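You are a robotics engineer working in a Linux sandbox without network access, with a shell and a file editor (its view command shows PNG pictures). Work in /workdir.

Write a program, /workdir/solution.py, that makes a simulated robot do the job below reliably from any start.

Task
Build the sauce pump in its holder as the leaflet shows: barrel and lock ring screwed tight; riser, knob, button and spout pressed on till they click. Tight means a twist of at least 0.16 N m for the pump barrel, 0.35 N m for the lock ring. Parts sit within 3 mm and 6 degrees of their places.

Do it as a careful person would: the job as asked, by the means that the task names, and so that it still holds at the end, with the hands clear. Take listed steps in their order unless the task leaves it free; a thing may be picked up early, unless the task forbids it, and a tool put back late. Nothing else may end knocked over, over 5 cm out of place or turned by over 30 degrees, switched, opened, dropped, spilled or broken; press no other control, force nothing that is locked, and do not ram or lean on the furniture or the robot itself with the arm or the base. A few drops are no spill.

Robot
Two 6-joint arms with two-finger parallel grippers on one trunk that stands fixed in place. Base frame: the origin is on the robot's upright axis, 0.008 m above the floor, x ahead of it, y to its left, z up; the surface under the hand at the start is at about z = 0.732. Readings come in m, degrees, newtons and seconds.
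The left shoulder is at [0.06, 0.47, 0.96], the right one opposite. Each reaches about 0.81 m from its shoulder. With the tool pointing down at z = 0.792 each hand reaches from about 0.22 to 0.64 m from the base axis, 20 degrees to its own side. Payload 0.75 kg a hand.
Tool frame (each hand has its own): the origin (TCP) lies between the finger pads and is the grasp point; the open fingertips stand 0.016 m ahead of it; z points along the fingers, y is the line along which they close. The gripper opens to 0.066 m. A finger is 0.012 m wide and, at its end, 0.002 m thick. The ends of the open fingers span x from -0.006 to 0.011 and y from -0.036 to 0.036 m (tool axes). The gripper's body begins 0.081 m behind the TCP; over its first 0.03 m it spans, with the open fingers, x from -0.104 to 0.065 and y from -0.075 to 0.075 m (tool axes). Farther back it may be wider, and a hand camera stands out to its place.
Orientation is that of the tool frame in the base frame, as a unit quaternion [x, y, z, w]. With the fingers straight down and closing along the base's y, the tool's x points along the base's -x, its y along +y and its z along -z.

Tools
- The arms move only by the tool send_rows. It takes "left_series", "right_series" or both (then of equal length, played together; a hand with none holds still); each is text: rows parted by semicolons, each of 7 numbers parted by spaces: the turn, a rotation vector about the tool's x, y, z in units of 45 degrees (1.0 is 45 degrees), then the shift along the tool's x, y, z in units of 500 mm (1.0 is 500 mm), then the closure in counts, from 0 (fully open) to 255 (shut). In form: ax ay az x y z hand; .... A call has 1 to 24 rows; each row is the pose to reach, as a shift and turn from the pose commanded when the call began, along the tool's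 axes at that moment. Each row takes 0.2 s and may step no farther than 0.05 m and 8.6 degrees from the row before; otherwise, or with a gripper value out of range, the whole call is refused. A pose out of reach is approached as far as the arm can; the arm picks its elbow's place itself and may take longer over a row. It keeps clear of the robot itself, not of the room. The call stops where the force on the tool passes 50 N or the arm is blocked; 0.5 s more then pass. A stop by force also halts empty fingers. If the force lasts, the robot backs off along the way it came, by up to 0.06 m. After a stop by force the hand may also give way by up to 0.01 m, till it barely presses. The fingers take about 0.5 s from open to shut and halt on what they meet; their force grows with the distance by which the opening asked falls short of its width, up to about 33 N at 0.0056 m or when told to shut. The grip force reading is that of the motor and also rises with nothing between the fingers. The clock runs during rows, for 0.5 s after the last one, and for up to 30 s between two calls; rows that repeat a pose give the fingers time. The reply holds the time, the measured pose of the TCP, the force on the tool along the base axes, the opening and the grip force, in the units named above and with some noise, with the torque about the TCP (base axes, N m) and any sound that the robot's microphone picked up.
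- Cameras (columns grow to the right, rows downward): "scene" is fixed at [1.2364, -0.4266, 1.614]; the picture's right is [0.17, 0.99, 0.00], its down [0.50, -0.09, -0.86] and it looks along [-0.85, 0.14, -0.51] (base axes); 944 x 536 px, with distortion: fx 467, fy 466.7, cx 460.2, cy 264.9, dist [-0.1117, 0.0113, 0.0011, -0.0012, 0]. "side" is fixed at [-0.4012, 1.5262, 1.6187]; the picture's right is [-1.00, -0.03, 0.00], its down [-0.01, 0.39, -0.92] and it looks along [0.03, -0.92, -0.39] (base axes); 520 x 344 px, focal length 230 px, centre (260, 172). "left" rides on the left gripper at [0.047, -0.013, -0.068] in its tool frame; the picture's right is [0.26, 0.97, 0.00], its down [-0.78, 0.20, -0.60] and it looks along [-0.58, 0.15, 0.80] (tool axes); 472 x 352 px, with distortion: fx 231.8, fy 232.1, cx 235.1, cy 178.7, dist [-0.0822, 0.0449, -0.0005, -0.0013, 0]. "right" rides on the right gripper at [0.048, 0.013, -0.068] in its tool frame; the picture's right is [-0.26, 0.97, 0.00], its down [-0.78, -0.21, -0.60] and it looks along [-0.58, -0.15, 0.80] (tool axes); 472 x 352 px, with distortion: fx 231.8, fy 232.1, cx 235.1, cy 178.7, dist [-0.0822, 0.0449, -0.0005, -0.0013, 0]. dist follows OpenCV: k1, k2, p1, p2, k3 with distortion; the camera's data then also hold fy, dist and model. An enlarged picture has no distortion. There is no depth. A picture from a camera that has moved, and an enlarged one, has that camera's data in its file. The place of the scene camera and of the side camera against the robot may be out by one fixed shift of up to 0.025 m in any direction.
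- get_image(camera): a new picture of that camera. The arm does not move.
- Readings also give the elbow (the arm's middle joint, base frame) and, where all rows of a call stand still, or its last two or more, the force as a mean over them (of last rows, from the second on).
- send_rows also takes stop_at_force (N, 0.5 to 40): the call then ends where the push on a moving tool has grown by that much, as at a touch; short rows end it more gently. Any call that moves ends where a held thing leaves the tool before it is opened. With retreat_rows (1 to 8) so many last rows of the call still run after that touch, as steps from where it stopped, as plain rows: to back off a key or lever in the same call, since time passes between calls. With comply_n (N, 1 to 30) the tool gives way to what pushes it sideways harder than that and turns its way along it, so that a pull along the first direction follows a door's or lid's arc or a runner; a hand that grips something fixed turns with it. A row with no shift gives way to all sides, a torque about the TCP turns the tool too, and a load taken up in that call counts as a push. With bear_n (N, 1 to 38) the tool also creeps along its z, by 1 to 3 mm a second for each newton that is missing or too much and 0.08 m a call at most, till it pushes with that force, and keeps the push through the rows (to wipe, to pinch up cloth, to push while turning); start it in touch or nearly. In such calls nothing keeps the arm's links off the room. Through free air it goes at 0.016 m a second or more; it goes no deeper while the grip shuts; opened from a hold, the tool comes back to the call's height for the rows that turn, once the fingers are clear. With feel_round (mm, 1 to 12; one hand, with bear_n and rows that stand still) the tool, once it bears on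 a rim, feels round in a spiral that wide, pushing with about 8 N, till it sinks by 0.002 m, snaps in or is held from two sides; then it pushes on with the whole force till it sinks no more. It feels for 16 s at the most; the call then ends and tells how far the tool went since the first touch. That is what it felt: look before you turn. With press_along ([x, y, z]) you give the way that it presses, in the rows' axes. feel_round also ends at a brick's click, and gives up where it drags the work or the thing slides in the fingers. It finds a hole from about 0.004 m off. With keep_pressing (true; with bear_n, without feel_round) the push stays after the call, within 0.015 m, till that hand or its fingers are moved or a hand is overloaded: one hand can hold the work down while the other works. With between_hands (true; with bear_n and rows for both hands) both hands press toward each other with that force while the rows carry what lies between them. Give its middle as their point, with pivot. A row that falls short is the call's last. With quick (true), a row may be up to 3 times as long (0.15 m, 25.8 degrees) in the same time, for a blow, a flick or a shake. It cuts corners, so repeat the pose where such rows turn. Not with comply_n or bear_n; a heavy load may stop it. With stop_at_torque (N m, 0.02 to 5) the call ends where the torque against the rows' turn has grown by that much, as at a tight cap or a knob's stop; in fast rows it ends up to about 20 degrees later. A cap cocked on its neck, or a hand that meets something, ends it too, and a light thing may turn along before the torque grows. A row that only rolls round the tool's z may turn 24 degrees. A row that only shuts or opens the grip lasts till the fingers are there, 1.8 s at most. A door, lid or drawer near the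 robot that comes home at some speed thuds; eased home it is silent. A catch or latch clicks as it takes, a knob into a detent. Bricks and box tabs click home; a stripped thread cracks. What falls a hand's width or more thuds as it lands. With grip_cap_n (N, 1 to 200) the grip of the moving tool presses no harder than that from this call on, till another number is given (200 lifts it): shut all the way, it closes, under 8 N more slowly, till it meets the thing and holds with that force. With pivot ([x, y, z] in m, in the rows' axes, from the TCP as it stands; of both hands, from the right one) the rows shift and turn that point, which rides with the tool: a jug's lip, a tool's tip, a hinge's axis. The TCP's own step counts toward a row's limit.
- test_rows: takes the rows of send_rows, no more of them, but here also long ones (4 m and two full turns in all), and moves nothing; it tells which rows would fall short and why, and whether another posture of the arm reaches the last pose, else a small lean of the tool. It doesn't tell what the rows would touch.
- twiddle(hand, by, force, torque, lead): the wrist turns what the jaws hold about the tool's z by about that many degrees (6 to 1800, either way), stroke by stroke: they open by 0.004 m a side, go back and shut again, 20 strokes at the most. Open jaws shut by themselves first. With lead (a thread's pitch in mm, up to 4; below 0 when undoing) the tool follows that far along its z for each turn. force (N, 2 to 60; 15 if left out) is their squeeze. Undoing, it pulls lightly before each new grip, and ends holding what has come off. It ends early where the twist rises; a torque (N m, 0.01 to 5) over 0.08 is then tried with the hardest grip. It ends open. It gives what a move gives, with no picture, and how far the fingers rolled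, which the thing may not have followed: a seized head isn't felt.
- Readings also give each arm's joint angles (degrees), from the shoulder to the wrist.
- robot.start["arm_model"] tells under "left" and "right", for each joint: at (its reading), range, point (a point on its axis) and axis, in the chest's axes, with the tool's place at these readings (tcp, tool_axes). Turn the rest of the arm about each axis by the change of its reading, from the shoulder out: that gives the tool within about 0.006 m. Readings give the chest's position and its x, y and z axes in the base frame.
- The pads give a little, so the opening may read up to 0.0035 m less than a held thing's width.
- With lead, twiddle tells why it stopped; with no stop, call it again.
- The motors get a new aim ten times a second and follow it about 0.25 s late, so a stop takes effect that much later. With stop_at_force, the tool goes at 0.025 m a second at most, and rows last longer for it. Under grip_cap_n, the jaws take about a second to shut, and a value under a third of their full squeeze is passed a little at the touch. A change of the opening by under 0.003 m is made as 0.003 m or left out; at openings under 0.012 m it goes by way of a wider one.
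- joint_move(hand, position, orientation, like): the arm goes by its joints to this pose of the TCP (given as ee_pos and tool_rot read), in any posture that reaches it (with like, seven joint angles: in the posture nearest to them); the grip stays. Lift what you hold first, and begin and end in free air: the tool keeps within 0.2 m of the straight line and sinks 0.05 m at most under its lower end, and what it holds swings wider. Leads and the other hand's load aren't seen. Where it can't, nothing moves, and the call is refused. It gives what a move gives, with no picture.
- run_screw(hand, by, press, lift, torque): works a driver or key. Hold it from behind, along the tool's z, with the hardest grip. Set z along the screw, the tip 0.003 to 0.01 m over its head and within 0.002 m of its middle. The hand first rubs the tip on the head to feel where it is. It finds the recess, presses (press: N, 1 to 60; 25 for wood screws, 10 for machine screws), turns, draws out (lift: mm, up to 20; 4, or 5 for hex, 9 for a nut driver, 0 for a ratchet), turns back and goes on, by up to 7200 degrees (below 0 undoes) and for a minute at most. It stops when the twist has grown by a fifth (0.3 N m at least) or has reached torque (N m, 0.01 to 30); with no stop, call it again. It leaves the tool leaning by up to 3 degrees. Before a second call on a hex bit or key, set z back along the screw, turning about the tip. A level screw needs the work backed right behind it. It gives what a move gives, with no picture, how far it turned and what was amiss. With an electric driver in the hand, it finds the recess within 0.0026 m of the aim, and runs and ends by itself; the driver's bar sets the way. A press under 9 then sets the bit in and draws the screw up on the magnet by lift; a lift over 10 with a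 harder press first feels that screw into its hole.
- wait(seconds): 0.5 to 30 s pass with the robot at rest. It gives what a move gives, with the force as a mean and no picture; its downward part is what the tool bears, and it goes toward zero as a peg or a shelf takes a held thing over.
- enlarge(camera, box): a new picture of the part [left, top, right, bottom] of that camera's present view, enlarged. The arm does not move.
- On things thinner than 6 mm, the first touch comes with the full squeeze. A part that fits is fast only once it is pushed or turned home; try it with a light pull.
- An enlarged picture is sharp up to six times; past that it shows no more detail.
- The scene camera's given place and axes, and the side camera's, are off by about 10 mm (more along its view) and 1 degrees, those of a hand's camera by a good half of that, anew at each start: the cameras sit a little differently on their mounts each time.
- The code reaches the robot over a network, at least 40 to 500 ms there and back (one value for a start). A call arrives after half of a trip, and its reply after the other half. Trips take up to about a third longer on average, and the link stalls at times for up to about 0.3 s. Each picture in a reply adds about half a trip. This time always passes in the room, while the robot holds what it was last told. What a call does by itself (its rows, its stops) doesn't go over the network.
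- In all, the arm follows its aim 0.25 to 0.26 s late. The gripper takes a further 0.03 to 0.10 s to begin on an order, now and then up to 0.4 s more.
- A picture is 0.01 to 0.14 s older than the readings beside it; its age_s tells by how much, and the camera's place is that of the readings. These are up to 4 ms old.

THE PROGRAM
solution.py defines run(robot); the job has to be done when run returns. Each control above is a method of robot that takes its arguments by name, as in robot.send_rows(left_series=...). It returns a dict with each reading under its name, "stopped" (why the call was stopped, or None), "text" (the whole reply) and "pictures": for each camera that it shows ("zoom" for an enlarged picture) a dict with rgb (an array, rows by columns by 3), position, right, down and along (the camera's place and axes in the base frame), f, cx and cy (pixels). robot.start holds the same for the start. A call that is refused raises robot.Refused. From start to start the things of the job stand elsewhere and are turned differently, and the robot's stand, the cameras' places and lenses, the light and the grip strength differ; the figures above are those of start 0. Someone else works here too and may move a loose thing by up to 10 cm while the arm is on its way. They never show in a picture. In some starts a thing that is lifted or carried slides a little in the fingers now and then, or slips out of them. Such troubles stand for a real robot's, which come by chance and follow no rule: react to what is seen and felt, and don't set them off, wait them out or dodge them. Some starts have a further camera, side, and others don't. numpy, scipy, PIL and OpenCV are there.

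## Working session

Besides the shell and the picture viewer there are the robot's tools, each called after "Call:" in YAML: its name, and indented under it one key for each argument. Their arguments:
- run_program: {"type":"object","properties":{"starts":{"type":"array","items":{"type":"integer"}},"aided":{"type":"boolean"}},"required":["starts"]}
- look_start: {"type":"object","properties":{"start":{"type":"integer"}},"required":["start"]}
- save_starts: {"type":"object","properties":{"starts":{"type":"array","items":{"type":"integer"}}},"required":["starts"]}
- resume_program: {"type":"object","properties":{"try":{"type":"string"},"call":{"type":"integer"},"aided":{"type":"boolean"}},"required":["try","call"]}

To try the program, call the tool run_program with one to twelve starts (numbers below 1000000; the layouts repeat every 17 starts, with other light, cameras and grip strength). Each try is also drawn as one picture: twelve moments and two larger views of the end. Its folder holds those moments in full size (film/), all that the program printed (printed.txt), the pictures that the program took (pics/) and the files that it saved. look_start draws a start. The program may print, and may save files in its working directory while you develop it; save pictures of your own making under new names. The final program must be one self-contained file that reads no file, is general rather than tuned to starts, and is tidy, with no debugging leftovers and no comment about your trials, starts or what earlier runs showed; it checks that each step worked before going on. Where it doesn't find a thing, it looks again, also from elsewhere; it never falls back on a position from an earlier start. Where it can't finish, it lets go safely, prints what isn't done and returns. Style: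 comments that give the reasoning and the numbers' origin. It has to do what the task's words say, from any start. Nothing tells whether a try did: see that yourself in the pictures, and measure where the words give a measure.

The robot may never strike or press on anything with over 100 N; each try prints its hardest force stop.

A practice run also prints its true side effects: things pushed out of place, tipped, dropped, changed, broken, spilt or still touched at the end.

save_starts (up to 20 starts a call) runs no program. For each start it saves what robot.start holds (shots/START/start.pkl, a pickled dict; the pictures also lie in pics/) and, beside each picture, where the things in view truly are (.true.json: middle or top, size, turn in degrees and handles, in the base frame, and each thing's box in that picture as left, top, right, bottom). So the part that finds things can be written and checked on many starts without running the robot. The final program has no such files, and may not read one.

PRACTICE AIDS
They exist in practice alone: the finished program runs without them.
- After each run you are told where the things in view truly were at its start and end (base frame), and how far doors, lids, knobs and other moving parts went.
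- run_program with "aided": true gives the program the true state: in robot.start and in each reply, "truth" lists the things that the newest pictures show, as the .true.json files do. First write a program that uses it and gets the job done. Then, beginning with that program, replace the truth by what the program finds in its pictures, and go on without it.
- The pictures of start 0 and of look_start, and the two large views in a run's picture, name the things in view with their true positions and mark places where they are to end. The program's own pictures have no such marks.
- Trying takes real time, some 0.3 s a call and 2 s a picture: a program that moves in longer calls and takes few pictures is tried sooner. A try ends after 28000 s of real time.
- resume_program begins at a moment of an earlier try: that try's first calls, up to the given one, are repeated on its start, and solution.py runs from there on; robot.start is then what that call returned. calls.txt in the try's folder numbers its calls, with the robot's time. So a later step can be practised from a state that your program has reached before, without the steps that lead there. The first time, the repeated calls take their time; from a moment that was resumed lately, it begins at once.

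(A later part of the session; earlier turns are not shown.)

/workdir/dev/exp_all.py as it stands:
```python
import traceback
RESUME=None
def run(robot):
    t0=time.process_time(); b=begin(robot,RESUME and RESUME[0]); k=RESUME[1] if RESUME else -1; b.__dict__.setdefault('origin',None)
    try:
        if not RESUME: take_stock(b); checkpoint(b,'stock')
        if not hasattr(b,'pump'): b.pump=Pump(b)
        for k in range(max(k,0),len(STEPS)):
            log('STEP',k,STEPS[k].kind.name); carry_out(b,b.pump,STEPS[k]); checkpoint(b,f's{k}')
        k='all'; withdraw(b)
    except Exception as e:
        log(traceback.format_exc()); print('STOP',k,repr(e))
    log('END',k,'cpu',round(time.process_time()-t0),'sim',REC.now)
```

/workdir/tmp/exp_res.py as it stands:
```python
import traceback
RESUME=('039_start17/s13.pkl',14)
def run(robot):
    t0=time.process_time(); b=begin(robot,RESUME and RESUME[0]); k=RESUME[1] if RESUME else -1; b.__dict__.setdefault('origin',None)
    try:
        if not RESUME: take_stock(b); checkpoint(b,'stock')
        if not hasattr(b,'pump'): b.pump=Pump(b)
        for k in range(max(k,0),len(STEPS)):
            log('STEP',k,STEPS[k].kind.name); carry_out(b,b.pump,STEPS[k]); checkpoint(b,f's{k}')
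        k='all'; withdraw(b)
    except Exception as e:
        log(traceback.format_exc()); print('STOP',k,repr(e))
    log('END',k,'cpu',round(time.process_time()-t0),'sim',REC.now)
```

View /workdir/tmp/top.png

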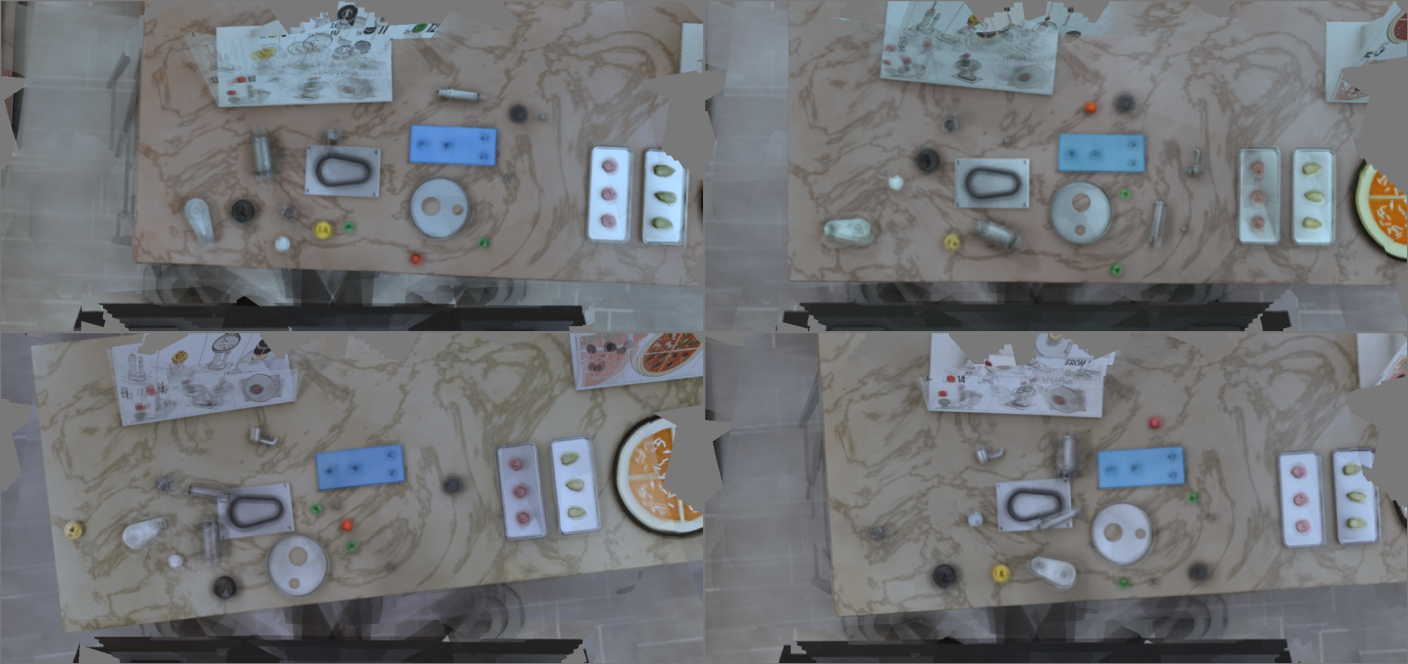

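```bash
cd /workdir && wc -l src/*.py && cat dev/go.sh dev/build.py
```

```text
   101 src/a_geometry.py
   231 src/b_arm.py
    64 src/c_view.py
    91 src/d_calibrate.py
   179 src/e_shapes.py
   131 src/f_parts.py
    20 src/g_gripper.py
   114 src/h_fit.py
   195 src/i_find.py
   144 src/j_bench.py
   142 src/k_search.py
   221 src/l_plan.py
   192 src/m_handle.py
   360 src/n_build.py
  2185 total
#!/bin/bash
# dev/go.sh            -> full run;  dev/go.sh 040_start17 s3 -> resume after checkpoint s3 (prints the call number)
cd /workdir
if [ -z "$1" ]; then python3 dev/build.py dev/exp_all.py; exit; fi
n=$([ "$2" = stock ] && echo 0 || echo $(( ${2#s} + 1 )))
sed "s|^RESUME=None|RESUME=('$1/$2.pkl',$n)|" dev/exp_all.py > tmp/exp_res.py; python3 dev/build.py tmp/exp_res.py
grep "checkpoint $2$" runs/$1/log.txt
"""python3 dev/build.py [main file]: concatenates src/*.py (and an experiment's main) into solution.py and dev/sol.py"""
import sys,glob
src=''.join(open(f).read() for f in sorted(glob.glob('/workdir/src/*.py')))
src+='\n\nimport builtins\ndef log(*a): getattr(builtins,"LOG",print)(*a)\n'
open('/workdir/dev/sol.py','w').write(src)
if len(sys.argv)>1:
    src+=open('/workdir/dev/prelude.py').read()+open(sys.argv[1]).read()
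open('/workdir/solution.py','w').write(src)
```

```bash
cd /workdir && cat src/a_geometry.py src/b_arm.py
```

```text
import itertools
from collections import namedtuple
from functools import cache, cached_property
from heapq import heappop, heappush

import cv2
import numpy as np
from scipy.spatial import ConvexHull, cKDTree
from scipy.spatial.distance import cdist
from scipy.spatial.transform import Rotation

# Lengths are in metres and poses are 4 x 4 matrices in the base frame, unless a name says otherwise.
MM = 0.001
UP = np.array([0.0, 0.0, 1.0])


class Trouble(Exception):
    """A step did not work out."""


class Lost(Trouble):
    """A part is not where it was thought to be."""


# ---------------------------------------------------------------- geometry

def rot(vector):
    return cv2.Rodrigues(np.asarray(vector, float))[0]


def rotvec(matrix):
    return Rotation.from_matrix(matrix).as_rotvec()


def rot_x(degrees):
    return rot([np.radians(degrees), 0, 0])


def rot_y(degrees):
    return rot([0, np.radians(degrees), 0])


def rot_z(degrees):
    return rot([0, 0, np.radians(degrees)])


def pose(rotation=np.eye(3), position=(0, 0, 0)):
    result = np.eye(4)
    result[:3, :3], result[:3, 3] = rotation, position
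    return result


def inverse(frame):
    return pose(frame[:3, :3].T, -frame[:3, :3].T @ frame[:3, 3])


def apply(frame, points):
    return np.asarray(points) @ frame[:3, :3].T + frame[:3, 3]


def shifted(frame, shift):
    return pose(frame[:3, :3], frame[:3, 3] + shift)


def turned(frame, rotation, about):
    return pose(rotation @ frame[:3, :3], about + rotation @ (frame[:3, 3] - about))


def unit(vectors):
    return vectors / np.maximum(np.linalg.norm(vectors, axis=-1, keepdims=True), 1e-12)


def length(vector):
    return float(np.linalg.norm(vector))


def angle_between(a, b):
    return float(np.degrees(np.arctan2(length(np.cross(a, b)), np.dot(a, b))))


def bearing(vector):
    return float(np.degrees(np.arctan2(vector[1], vector[0])))


def wrap(degrees):
    return (degrees + 180) % 360 - 180


def between(start, end, share):
    turn = rotvec(start[:3, :3].T @ end[:3, :3])
    return pose(start[:3, :3] @ rot(turn * share), start[:3, 3] + share * (end[:3, 3] - start[:3, 3]))


def distance(a, b):
    """Metres and degrees between two poses."""
    return length(a[:3, 3] - b[:3, 3]), np.degrees(length(rotvec(a[:3, :3].T @ b[:3, :3])))


def tool_pose(position, heading, lean, roll=0):
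    """Fingers pointing down, then leant so that their tips point toward the heading."""
    return pose(rot_z(heading) @ rot_y(-lean) @ np.diag([-1.0, 1.0, -1.0]) @ rot_z(roll), position)


# ---------------------------------------------------------------- arms

# Link lengths and joint ranges as in robot.start["arm_model"], whose third joint is a dummy.
JOINTS = [0, 1, 3, 4, 5, 6]
UPPER_ARM = np.array([0.06, 0.0, 0.30])
FOREARM, HAND = 0.30, 0.1997
# The ranges are narrowed to stay clear of the stretched elbow and the straight wrist.
LOWEST = np.radians([-120, -70, 24, -110, 10, -171])
HIGHEST = np.radians([120, 69.7, 165, 110, 122, 171])
FULL_GAP = 0.066
STIFFNESS = np.array([150, 290, 370, 80, 135, 18])  # N m a radian, measured against the fixed holder
EASE = (0.5, 0.33, 0.22, 0.16, 0.12, 0.09, 0.06, 0.03, 0)


class Arm:
    """One arm. Poses and joints given to it are true ones: its calibration turns them into the motors' terms."""

    def __init__(self, robot, name):
        self.robot, self.name = robot, name
        self.side = 1 if name == "left" else -1
        self.shoulder = np.array([0.06, 0.47 * self.side, 0.96])
        self.offset = np.zeros(6)
        self.closure, self.snaps = 0, 0
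        self.read(robot.start)
        self.aim, self.doubt, self.stickiness = self.motors.copy(), np.full(6, 8.0), np.ones(6)
        self.given_mount = inverse(self.forward(self.motors)) @ given_place(robot.start["pictures"][name])
        self.mount = self.given_mount
        self.lens = robot.start["pictures"][name]

    def chain(self, q):
        """The tool's pose, and a point on each joint's axis and its direction. The left arm mirrors the right."""
        s = -self.side
        r = rot([0, 0, s * q[0]])
        axes = [s * UP, r[:, 1], r[:, 1]]
        r = r @ rot([0, q[1], 0])
        elbow = self.shoulder + r @ UPPER_ARM
        r = r @ rot([0, q[2] - np.pi / 2, 0])
        wrist = elbow + FOREARM * r[:, 0]
        axes.append(s * r[:, 0])
        r = r @ rot([s * q[3], 0, 0])
        axes.append(r[:, 1])
        r = r @ rot([0, q[4], 0])
        axes.append(s * r[:, 0])
        r = r @ rot([s * q[5], 0, 0])
        tool = pose(np.column_stack([-r[:, 2], r[:, 1], r[:, 0]]), wrist + HAND * r[:, 0])
        return tool, np.array([self.shoulder, self.shoulder, elbow, wrist, wrist, wrist]), np.array(axes)

    def forward(self, q):
        return self.chain(q)[0]

    def solve(self, tools):
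        """Joints (elbow up, wrist bent down) for one pose or a stack of them, and whether they are in range."""
        tools = np.asarray(tools)
        reach = tools[..., :3, 3] - HAND * tools[..., :3, 2] - self.shoulder
        heading = np.arctan2(reach[..., 1], reach[..., 0])
        out, span = np.hypot(reach[..., 0], reach[..., 1]), np.linalg.norm(reach, axis=-1)
        upper, crank = length(UPPER_ARM), np.arctan2(UPPER_ARM[0], UPPER_ARM[2])
        bend = np.arccos(np.clip((span ** 2 - upper ** 2 - FOREARM ** 2) / (2 * upper * FOREARM), -1, 1))
        rise = np.arctan2(FOREARM * np.sin(bend), upper + FOREARM * np.cos(bend))
        q1, q2 = np.arctan2(out, reach[..., 2]) - rise - crank, bend + crank
        pitch = q1 + q2 - np.pi / 2
        along = np.stack([np.cos(heading) * np.cos(pitch), np.sin(heading) * np.cos(pitch), -np.sin(pitch)], -1)
        across = np.stack([-np.sin(heading), np.cos(heading), 0 * heading], -1)
        normal = np.cross(along, across)
        x, y, z = (tools[..., :3, k] for k in range(3))
        q3 = np.arctan2((z * across).sum(-1), -(z * normal).sum(-1))
        q4 = np.arccos(np.clip((z * along).sum(-1), -1, 1))
        q5 = np.arctan2((y * along).sum(-1), -(x * along).sum(-1))
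        s = -self.side
        q = np.stack([s * heading, q1, q2, s * q3, q4, s * q5], -1)
        return q, np.all((q > LOWEST) & (q < HIGHEST), axis=-1)

    def reaches(self, tools):
        return bool(np.all(self.solve(tools)[1]))

    def postures(self, tools):
        """Joints for poses that were planned to be in range, and may since have shifted a little."""
        q = self.solve(tools)[0]
        if np.any(np.maximum(LOWEST - q, q - HIGHEST) > np.radians(5)):
            raise Trouble("the arm does not reach there")
        return q

    @property
    def q(self):
        return self.motors + self.offset

    @property
    def tool(self):
        return self.forward(self.q)

    def read(self, reply):
        """Take in a reply. The joints read to 0.1 degrees only, so the TCP's place (0.1 mm) sharpens them."""
        self.reply = reply
        coarse = np.radians(np.array(reply[self.name + "_joint angles"])[JOINTS])
        tool, points, axes = self.chain(coarse)
        lever = np.cross(axes, tool[:3, 3] - points).T
        miss = np.array(reply[self.name + "_ee_pos"]) - tool[:3, 3]
        self.motors = coarse + lever.T @ np.linalg.solve(lever @ lever.T + 0.02 * np.eye(3), miss)
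        self.gap = reply[self.name + "_finger_gap"]
        self.force = np.array(reply[self.name + "_ft_force"])
        self.moment = np.array(reply[self.name + "_moment"])
        self.snaps += any(sound in str(reply.get("heard")) for sound in ("snap", "click"))

    def friction(self, q):
        """How far each joint sags beyond its aim, and how far friction makes it drag behind.

        Measured on both arms. The shoulder's figures grow with the wrist's distance, that is with its load.
        """
        reach = UPPER_ARM[0] * np.cos(q[1]) + UPPER_ARM[2] * np.sin(q[1]) + FOREARM * np.sin(q[1] + q[2])
        return (np.radians([0, 2.4 * reach + 0.13, 0.4, 0, 0, 0]),
                np.radians([0.16, 1.2 * reach + 0.52, 0.35, 0.17, 0.2, 0.2]) * self.stickiness)

    def send(self, aims):
        """Play aims as rows, split so that no row steps too far."""
        rows, last = [], self.aim
        for aim in aims:
            shift, turn = distance(self.forward(last), self.forward(aim))
            pieces = int(max(shift / 0.046, turn / 8.0)) + 1
            rows += [last + (aim - last) * (k + 1) / pieces for k in range(pieces)]
            last = aim
        for first in range(0, len(rows), 24):
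            origin, text = inverse(self.forward(self.aim)), []
            for aim in rows[first:first + 24]:
                step = origin @ self.forward(aim)
                numbers = np.r_[np.degrees(rotvec(step[:3, :3])) / 45, step[:3, 3] / 0.5]
                text.append(" ".join(f"{n:.5f}" for n in numbers) + f" {self.closure}")
            self.aim = aim
            self.read(self.robot.send_rows(**{self.name + "_series": ";".join(text)}))
            if self.reply["stopped"]:
                self.aim, self.doubt = self.motors.copy(), np.full(6, 8.0)
                if "left the tool" in self.reply["stopped"]:
                    raise Lost("it slipped out of the fingers")
                raise Trouble("the arm met something")

    def lead(self, path):
        """Aims that take the joints through postures against their friction, and how far each last turns one way."""
        aims, last, run = [], self.motors, np.zeros(6)
        for q in np.asarray(path) - self.offset:
            sag, drag = self.friction(q)
            step = np.where(np.abs(q - last) > np.radians(0.03), q - last, 0)
            last, run = last + step, np.where(step * run < 0, 0, run) + step
            aims.append(q - sag + drag * np.clip(run / np.radians(0.15), -1, 1))
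        return aims, run

    def follow(self, path, ease=False):
        """Go through postures in free air."""
        aims, run = self.lead(path)
        step = path[-1] - (path[-2] if len(path) > 1 else self.q)
        # Ending in tiny steps halves the scatter. After a fast end the wrist needs a little longer to arrive.
        tail = EASE if ease else [0] * int(min(1 + np.degrees(np.abs(step).max()) / 2, 3))
        self.send(aims[:-1] + [aims[-1] - share * step for share in tail])
        self.learn(np.sign(run) * (np.abs(run) > np.radians(0.6)))

    def bear(self, tools, force, point=(0, 0, 0)):
        """Go through poses in touch with the work, pushing a point of the tool down.

        Each joint is wound up by its own share of the load. Aiming lower instead would also push the work sideways.
        """
        path = self.postures(tools)
        aims = self.lead(path)[0]
        for aim, q in zip(aims, path):
            tool, joints, axes = self.chain(q)
            torques = -force * np.cross(axes, apply(tool, point) - joints)[:, 2]
            if force:
                sag, drag = self.friction(q)
                aim[1] = q[1] - self.offset[1] - sag[1] + drag[1]
            aim += torques / STIFFNESS
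        self.send(aims)

    def learn(self, ways):
        """Correct the aim and the friction: a joint that was just moved one way trails by exactly its drag."""
        sag, drag = self.friction(self.motors)
        lead = self.motors - sag - self.aim
        miss = np.where(ways, lead + ways * drag, lead - np.clip(lead, -drag, drag))
        gain = self.doubt / (self.doubt + 1)
        self.aim = self.aim + gain * miss
        self.stickiness = np.clip(self.stickiness * (1 - 0.15 * (1 - gain) * ways * miss / drag), 0.5, 1.6)
        self.doubt = np.where(ways, self.doubt * (1 - gain) + 0.25, self.doubt)

    def line(self, start, goal, step=0.03):
        shift, turn = distance(start, goal)
        count = int(max(shift / step, turn / 7)) + 1
        return self.postures([between(start, goal, (k + 1) / count) for k in range(count)])

    def arc(self, start, goal, step=0.04):
        """Postures from start to goal with all joints turning evenly, which never leaves their ranges."""
        coarse = [self.forward(start + (goal - start) * k / 8) for k in range(9)]
        shift, turn = np.max([distance(a, b) for a, b in zip(coarse, coarse[1:])], axis=0) * 8
        count = int(max(shift / step, turn / 7.5)) + 1
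        return np.array([start + (goal - start) * (k + 1) / count for k in range(count)])

    def move(self, goal, step=0.03):
        self.follow(self.line(self.tool, goal, step))

    def settle(self, goal, way, tolerance, point=(0, 0, 0), tries=5):
        """Come to a pose along a way, and come again while a point of the tool misses by more than tolerance.

        Each move lands about a millimetre off by chance, and a small correction would not overcome the friction.
        """
        path = self.line(self.tool, goal, 5 * MM)
        for _ in range(tries):
            self.follow(path, True)
            miss = apply(self.tool, point) - apply(goal, point)
            log("  settle", miss / MM)
            if length(miss - 0.5 * (miss @ way) * way) < tolerance:
                break
            path, tolerance = self.solve([shifted(goal, -back * MM * way) for back in (12, 12, 7, 3, 0)])[0], 1.15 * tolerance

    def want_gap(self, gap):
        self.closure = int(round(255 * (1 - np.clip(gap / FULL_GAP, 0, 1))))

    def set_gap(self, gap):
        self.want_gap(gap)
        self.send([self.aim])

    def picture(self):
        return View(self.robot.get_image(camera=self.name)["pictures"][self.name], self)

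    def close_up(self, points, margin=1.15):
        """An enlarged picture that just holds these points, or a plain one if they are spread widely."""
        plain = View(self.lens, self, self.motors)
        pixels, size = plain.project(points), np.array(plain.rgb.shape[1::-1])
        low, high = np.clip(pixels.min(0), 0, size), np.clip(pixels.max(0), 0, size)
        half = size / 2 * max(margin * np.max((high - low) / size), 1 / 6)
        if half[0] > 0.42 * size[0]:
            return self.picture()
        middle = np.clip((low + high) / 2, half, size - half)
        box = [int(round(n)) for n in np.r_[middle - half, middle + half]]
        return View(self.robot.enlarge(camera=self.name, box=box)["pictures"]["zoom"], self)
```

```bash
cd /workdir && cat src/c_view.py src/d_calibrate.py src/e_shapes.py
```

```text
# ---------------------------------------------------------------- pictures

def given_place(picture):
    """The camera's pose as the robot reckons it (x right, y down, z along)."""
    u, _, v = np.linalg.svd(np.column_stack([picture["right"], picture["down"], picture["along"]]))
    return pose(u @ v, picture["position"])


class View:
    """A picture of a hand camera, with its true place."""

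    def __init__(self, picture, arm, motors=None):
        self.arm, self.gap, self.rgb = arm, arm.gap, picture["rgb"]
        self.focal = np.array([picture["f"], picture.get("fy", picture["f"])])
        self.centre = np.array([picture["cx"], picture["cy"]])
        self.dist = np.array(picture.get("dist", np.zeros(5)), float)
        self.motors = arm.solve(given_place(picture) @ inverse(arm.given_mount))[0] if motors is None else motors
        self.locate()

    def locate(self):
        self.tool = self.arm.forward(self.motors + self.arm.offset)
        self.place = self.tool @ self.arm.mount
        self.eye = self.place[:3, 3]
        self.hiders = fingers_at(self.tool, self.gap)

    def clear(self):
        """A mask of the pixels that are well clear of the hand's own fingers."""
        height, width = self.rgb.shape[:2]
        pixels = np.stack(np.meshgrid(np.arange(2, width, 4), np.arange(2, height, 4)), -1)
        points = self.eye + 0.2 * unit(self.rays(pixels)) @ self.place[:3, :3].T
        hidden = np.any([shape.hides(apply(inverse(place), points), apply(inverse(place), self.eye))
                         for shape, place in self.hiders], axis=0)
        mask = cv2.erode((~hidden).reshape(pixels.shape[:2]).astype(np.uint8), np.ones((5, 5)))
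        return cv2.resize(mask, (width, height), interpolation=cv2.INTER_NEAREST)

    @cached_property
    def edges(self):
        return edge_field(self.rgb)

    def project(self, points):
        """Pixels of points; those behind the camera or far off its axis come out beyond the picture."""
        local = (points - self.eye) @ self.place[:3, :3]
        depth = np.maximum(local[..., 2], 1e-3)
        x, y = local[..., 0] / depth, local[..., 1] / depth
        if self.dist.any():
            k1, k2, p1, p2, k3 = self.dist
            r2 = np.minimum(x * x + y * y, 2.2)
            scale = 1 + r2 * (k1 + r2 * (k2 + r2 * k3))
            x, y = (x * scale + 2 * p1 * x * y + p2 * (r2 + 2 * x * x),
                    y * scale + 2 * p2 * x * y + p1 * (r2 + 2 * y * y))
        return np.stack([x, y], -1) * self.focal + self.centre

    def rays(self, pixels):
        """Directions in the camera's own axes."""
        matrix = np.array([[self.focal[0], 0, self.centre[0]], [0, self.focal[1], self.centre[1]], [0, 0, 1]])
        flat = cv2.undistortPointsIter(np.asarray(pixels, float).reshape(-1, 1, 2), matrix, self.dist,
                                       None, None, (cv2.TERM_CRITERIA_COUNT, 12, 0)).reshape(-1, 2)
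        return np.c_[flat, np.ones(len(flat))]

    def contains(self, pixels, margin=2):
        size = np.array(self.rgb.shape[1::-1])
        return np.all((pixels >= margin) & (pixels <= size - 1 - margin), axis=-1)


# ---------------------------------------------------------------- calibration
# The readings are off mainly by a fixed error in each joint and in each camera's mount. The veins of the table
# top, seen from many postures, must fall on one plane: that gives these errors and the table's height.

# Joint postures (degrees, alike for both arms) that keep the hand 0.2 m above the table, show each spot within
# reach three times or more from above, and differ enough to tell the errors apart.
SURVEY = np.radians([
    (55, 12, 88, -17, 43, -159), (61, 29, 60, -29, 98, -89), (34, 49, 36, -20, 81, -140), (35, 45, 35, -12, 74, -159),
    (36, 46, 36, -32, 85, -164), (5, 21, 79, -15, 55, -159), (-6, 22, 69, -17, 67, -121), (10, 3, 96, -31, 96, -98),
    (-1, -22, 124, -33, 73, -114), (15, -31, 129, 2, 79, 1), (20, 22, 78, 10, 95, -10), (-28, -6, 114, 38, 63, 79),
    (1, 10, 94, -9, 41, 163), (-8, 20, 67, 6, 72, 135), (27, 19, 82, 33, 62, 81), (59, -4, 112, -10, 34, 163)])
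PARKED = np.radians([-10, -35, 120, 0, 90, 0])


def vein_features(view, table):
    """SIFT features of the table top as seen from straight above: their places, descriptors and rays."""
    cell, half = 0.0012, 0.30
    foot = view.eye + 0.12 * unit(view.place[:3, 2] * [1, 1, 0])
    x, y = np.meshgrid(np.arange(max(foot[0] - half, 0.2), min(foot[0] + half, 0.8), cell),
                       np.arange(foot[1] - half, foot[1] + half, cell), indexing="ij")
    grid = np.stack([x, y, np.full_like(x, table)], -1)
    pixels = view.project(grid).astype(np.float32)
    steep = (view.eye[2] - table) > 0.55 * np.linalg.norm(grid - view.eye, axis=-1)
    usable = cv2.remap(view.clear(), pixels, None, cv2.INTER_NEAREST) * steep
    grey = cv2.remap(view.rgb.sum(-1, dtype=np.float32), pixels, None, cv2.INTER_CUBIC,
                     borderMode=cv2.BORDER_REPLICATE)
    grey = np.log(grey.clip(30))
    grey = np.clip(128 + 400 * (grey - cv2.blur(grey, (41, 41))), 0, 255).astype(np.uint8)
    sift = cv2.SIFT_create(contrastThreshold=0.03)
    keys = sift.detect(grey, cv2.erode(usable.astype(np.uint8), np.ones((7, 7))))
    keys, descriptors = sift.compute(grey, sorted(keys, key=lambda key: -key.response)[:700])
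    if len(keys) < 20:
        return None
    # SIFT finds features on a doubled picture and reports them a quarter pixel too far.
    cells = np.array([key.pt[::-1] for key in keys]) - 0.25
    places = np.c_[grid[0, 0, :2] + cells * cell, np.full(len(keys), table)]
    return places, descriptors, view.rays(view.project(places))


def vein_matches(views, table):
    """For each feature seen twice: the numbers of the two views and the two rays."""
    features, matches = [vein_features(view, table) for view in views], []
    for i, a in enumerate(features):
        for j, b in enumerate(features[:i]):
            if a is None or b is None:
                continue
            # Errors of 6 degrees move a point by up to 4 cm in each view.
            cost = np.where(cdist(a[0], b[0]) < 0.08, 2 - 2 * unit(a[1]) @ unit(b[1]).T, 4)
            best, second = np.partition(cost, 1, axis=1)[:, :2].T
            rows = np.nonzero((best < 0.55 * second) & (second < 4))[0]
            if len(rows) < 10:
                continue
            columns = cost[rows].argmin(1)
            _, inliers = cv2.findHomography(a[0][rows, :2], b[0][columns, :2], cv2.RANSAC, 0.0015)
            if inliers is not None and inliers.sum() >= 10:
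                keep = inliers.ravel() > 0
                matches += [(i, j, p, q) for p, q in zip(a[2][rows[keep]], b[2][columns[keep]])]
    return [np.array(column) for column in zip(*matches)]


def calibrate(arms, views, table):
    """Fit joint offsets and camera mounts. Returns the table's height and the median miss of the matches."""
    first, second, rays_a, rays_b = vein_matches(views, table)
    # Spread of each unknown: joints 2 degrees, mount 6 mm and 0.6 degrees, table 15 mm.
    spread = np.r_[np.tile([0.035] * 6 + [0.006] * 3 + [0.01] * 3, len(arms)), 0.015]
    # All matches of a view share its encoder steps, so busy views must not outweigh the others.
    load = np.bincount(np.r_[first, second], minlength=len(views))
    weight = 1 / (0.0005 * np.sqrt(1 + (load[first] + load[second]) / 60))

    def misses(x):
        for arm, own in zip(arms, x[:-1].reshape(-1, 12)):
            arm.offset = own[:6]
            arm.mount = pose(rot(own[9:]) @ arm.given_mount[:3, :3], arm.given_mount[:3, 3] + own[6:9])
        for view in views:
            view.locate()
        places, height, spots = np.array([view.place for view in views]), table + x[-1], []
        for index, rays in ((first, rays_a), (second, rays_b)):
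            eyes, ways = places[index, :3, 3], np.einsum("nij,nj->ni", places[index, :3, :3], rays)
            spots.append(eyes[:, :2] + ways[:, :2] * ((height - eyes[:, 2]) / ways[:, 2])[:, None])
        return (spots[0] - spots[1]) * 0.3 / (places[:, 2, 3].mean() - height)

    x = np.zeros(len(spread))
    for tolerance in (0.03, 0.01, 0.004, 0.002, 0.001, 0.001, 0.001, 0.001):
        miss = misses(x)
        slopes = np.stack([misses(x + 1e-5 * step) - miss for step in np.eye(len(x))], -1) / 1e-5
        trust = (weight / np.sqrt(1 + (np.linalg.norm(miss, axis=1) / tolerance) ** 2))[:, None]
        a = np.vstack([(slopes * trust[..., None]).reshape(-1, len(x)), np.diag(1 / spread)])
        x = x - np.linalg.lstsq(a, np.r_[(miss * trust).ravel(), x / spread], rcond=None)[0]
    return table + x[-1], float(np.median(np.linalg.norm(misses(x), axis=1)))


# ---------------------------------------------------------------- shapes
# A shape tells how far a point lies from it (for collisions and hidden lines) and which lines a camera sees on it.
# Dimensions are given in millimetres.

def outline(*discs):
    """Points and outward normals round the convex hull of discs (x, y, radius)."""
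    discs = np.array(discs, float) * MM
    angles = np.radians(np.arange(0, 360, 0.25))
    normals = np.c_[np.cos(angles), np.sin(angles)]
    outermost = discs[np.argmax(normals @ discs[:, :2].T + discs[:, 2], axis=1)]
    return outermost[:, :2] + outermost[:, 2:] * normals, normals


def rectangle(long, wide):
    return [(x * long / 2, y * wide / 2, 0) for x in (-1, 1) for y in (-1, 1)]


class Swept:
    """A profile of (radius, height) corners swept round the z axis, or round a core given as a hull of discs.

    The profile runs outward, up and inward; one that begins and ends at radius 0 fills its core.
    """
    CELL = 0.2 * MM

    def __init__(self, profile, core=((0, 0, 0),), at=(0, 0, 0), rotation=np.eye(3)):
        self.corners = np.array(profile, float) * MM
        self.frame = pose(rotation, np.array(at) * MM)
        self.core, self.normals = outline(*core)
        self.round = len(core) == 1
        self.solid = self.corners[0, 0] == 0
        closed = self.corners.copy()
        if self.solid:
            closed = np.vstack([[-1, closed[0, 1]], closed, [-1, closed[-1, 1]]])
        self.low, self.high = self.corners.min(0) - 5 * MM, self.corners.max(0) + 5 * MM
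        grid = np.stack(np.meshgrid(*[np.arange(a, b + self.CELL, self.CELL) for a, b in zip(self.low, self.high)],
                                    indexing="ij"), -1)
        nearest, crossings = np.inf, 0
        for a, b in zip(closed, np.roll(closed, -1, axis=0)):
            offset = grid - a
            share = np.clip(offset @ unit(b - a) / max(length(b - a), 1e-9), 0, 1)
            nearest = np.minimum(nearest, np.linalg.norm(offset - share[..., None] * (b - a), axis=-1))
            left = offset[..., 1] * (b - a)[0] > offset[..., 0] * (b - a)[1]
            crossings += ((a[1] > grid[..., 1]) != (b[1] > grid[..., 1])) & (left == (b[1] > a[1]))
        self.field = np.where(crossings % 2, -nearest, nearest)
        self.points = apply(self.frame, np.vstack([self.ring(r, z, 2 * MM)[0] for r, z in self.corners]))

    def depth(self, points):
        local = (points - self.frame[:3, 3]) @ self.frame[:3, :3]
        if self.round:
            radius = np.hypot(local[..., 0], local[..., 1])
        else:
            normals = self.normals[::20]
            radius = (local[..., :2] @ normals.T - (self.core[::20] * normals).sum(1)).max(-1)
        r, z = np.clip(radius, self.low[0], self.high[0]), np.clip(local[..., 2], self.low[1], self.high[1])
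        near = self.field[((r - self.low[0]) / self.CELL + 0.5).astype(int),
                          ((z - self.low[1]) / self.CELL + 0.5).astype(int)]
        return near + np.hypot(np.maximum(radius - r, 0 if self.solid else r - radius), local[..., 2] - z)

    def ring(self, radius, height, step):
        """Evenly spaced points, with tangents, on the line that one corner of the profile draws."""
        path = self.core + max(radius, 0.01 * MM) * self.normals
        path = np.vstack([path, path[:1]])
        run = np.r_[0, np.cumsum(np.linalg.norm(np.diff(path, axis=0), axis=1))]
        count = int(run[-1] / step) + 1
        marks = (np.arange(count) + 0.5) * run[-1] / count
        turn = np.interp(marks, run, np.linspace(0, 2 * np.pi, len(run)))
        return (np.c_[np.interp(marks, run, path[:, 0]), np.interp(marks, run, path[:, 1]), np.full(count, height)],
                np.c_[-np.sin(turn), np.cos(turn), np.zeros(count)])

    def lines(self, eye, step):
        """Points and tangents of the corners' rings, and of the outlines where the faces turn away from the eye."""
        eye = (eye - self.frame[:3, 3]) @ self.frame[:3, :3]
        found = [self.ring(r, z, step) for r, z in self.corners if r > 0]
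        out = ((eye[:2] - self.core) * self.normals).sum(1)
        for a, b in zip(self.corners, np.roll(self.corners, -1, axis=0)):
            if abs(b[1] - a[1]) < 0.5 * step or a[0] == b[0] == 0:
                continue
            facing = (b[1] - a[1]) * (out - a[0]) - (b[0] - a[0]) * (eye[2] - a[1]) > 0
            count = int(length(b - a) / step) + 1
            for k in np.nonzero(facing != np.roll(facing, 1))[0]:
                start, end = (np.r_[self.core[k] + r * self.normals[k], z] for r, z in (a, b))
                found.append((start + np.outer((np.arange(count) + 0.5) / count, end - start),
                              np.tile(unit(end - start), (count, 1))))
        points, tangents = (np.vstack(column) for column in zip(*found))
        return apply(self.frame, points), tangents @ self.frame[:3, :3].T


class Wire:
    """All points within a radius of a path: a bent tube or, if the path is one point, a ball."""

    def __init__(self, path, radius):
        path, self.radius = np.array(path, float) * MM, radius * MM
        run = np.r_[0, np.cumsum(np.linalg.norm(np.diff(path, axis=0), axis=1))]
        marks = np.linspace(0, run[-1], int(run[-1] / (0.5 * MM)) + 1)
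        self.path = np.stack([np.interp(marks, run, column) for column in path.T], -1)
        self.tree = cKDTree(self.path)
        ways = unit(np.array([way for way in np.ndindex(3, 3, 3) if way != (1, 1, 1)]) - 1.0)
        self.points = (self.path[::8, None] + self.radius * ways).reshape(-1, 3)

    def depth(self, points):
        return self.tree.query(points)[0] - self.radius

    def lines(self, eye, step):
        if len(self.path) == 1:
            sight = unit(self.path - eye)
            first = unit(np.cross(sight, [0.6, 0.7, 0.1]))
            angles = np.arange(0, 2 * np.pi, step / self.radius)[:, None]
            middles, sides = self.path, np.cos(angles) * first + np.sin(angles) * np.cross(sight, first)
        else:
            # A thin tube gets more points than its length is worth, as it tells most about the turn of its part.
            every = slice(None, None, max(int(step / (1.2 * MM)), 1))
            middles, sight = np.tile(self.path[every], (2, 1)), np.tile(unit(self.path[every] - eye), (2, 1))
            ahead = np.gradient(self.path, axis=0)[every]
            sides = unit(np.cross(sight, np.vstack([ahead, -ahead])))
        sine = self.radius / np.linalg.norm(middles - eye, axis=1, keepdims=True)
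        return middles + self.radius * (sides * np.sqrt(1 - sine ** 2) - sight * sine), np.cross(sight, sides)


class Hull:
    """A convex solid, of which no lines are used."""

    def __init__(self, corners):
        self.points = np.array(corners, float) * MM
        self.faces = np.unique(ConvexHull(self.points).equations.round(6), axis=0)

    def depth(self, points):
        return (points @ self.faces[:, :3].T + self.faces[:, 3]).max(-1)


class Shape:
    """Solids, less cavities."""

    def __init__(self, *solids, cavities=()):
        self.solids, self.cavities = solids, cavities
        self.points = np.vstack([solid.points for solid in solids])
        self.middle = (self.points.min(0) + self.points.max(0)) / 2
        self.radius = np.linalg.norm(self.points - self.middle, axis=1).max()

    def depth(self, points):
        inner = np.min([solid.depth(points) for solid in self.solids], axis=0)
        return np.max([inner] + [-cavity.depth(points) for cavity in self.cavities], axis=0)

    @cached_property
    def skin(self):
        """Points spread over the surface, a few millimetres apart: random ones are slid onto it."""
        spacing, chance = max(3 * MM, self.radius / 18), np.random.default_rng(0)
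        points = chance.uniform(self.points.min(0) - 3 * MM, self.points.max(0) + 3 * MM, (12000, 3))
        for _ in range(3):
            slope = np.stack([self.depth(points + step) - self.depth(points - step) for step in 0.5 * MM * np.eye(3)], -1)
            points -= unit(slope) * self.depth(points)[:, None]
        points = np.vstack([self.points, points])
        points = points[np.abs(self.depth(points)) < 0.3 * MM]
        return points[np.unique(np.round(points / spacing), axis=0, return_index=True)[1]]

    def lines(self, eye, step):
        found = [piece.lines(eye, step) for piece in (*self.solids, *self.cavities)]
        points, tangents = (np.vstack(column) for column in zip(*found))
        keep = np.abs(self.depth(points)) < 0.25 * MM
        return points[keep], tangents[keep]

    def hides(self, points, eye):
        """Whether the shape stands between these points and the eye, found by stepping along each sight line."""
        ways = unit(eye - points)
        nearest = ((self.middle - points) * ways).sum(1)
        half = self.radius ** 2 - ((points + nearest[:, None] * ways - self.middle) ** 2).sum(1)
        half = np.sqrt(np.maximum(half, 0))
        gone = np.maximum(nearest - half, 0.8 * MM)
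        end = np.minimum(nearest + half, np.linalg.norm(eye - points, axis=1))
        hidden, going = np.zeros(len(points), bool), np.nonzero(gone < end)[0]
        for count in range(40):
            if not len(going):
                break
            depth = self.depth(points[going] + gone[going, None] * ways[going])
            hidden[going] = depth < -0.2 * MM
            gone[going] += np.maximum(depth, (0.6 + 0.05 * count) * MM)
            going = going[~hidden[going] & (gone[going] < end[going])]
        return hidden
```

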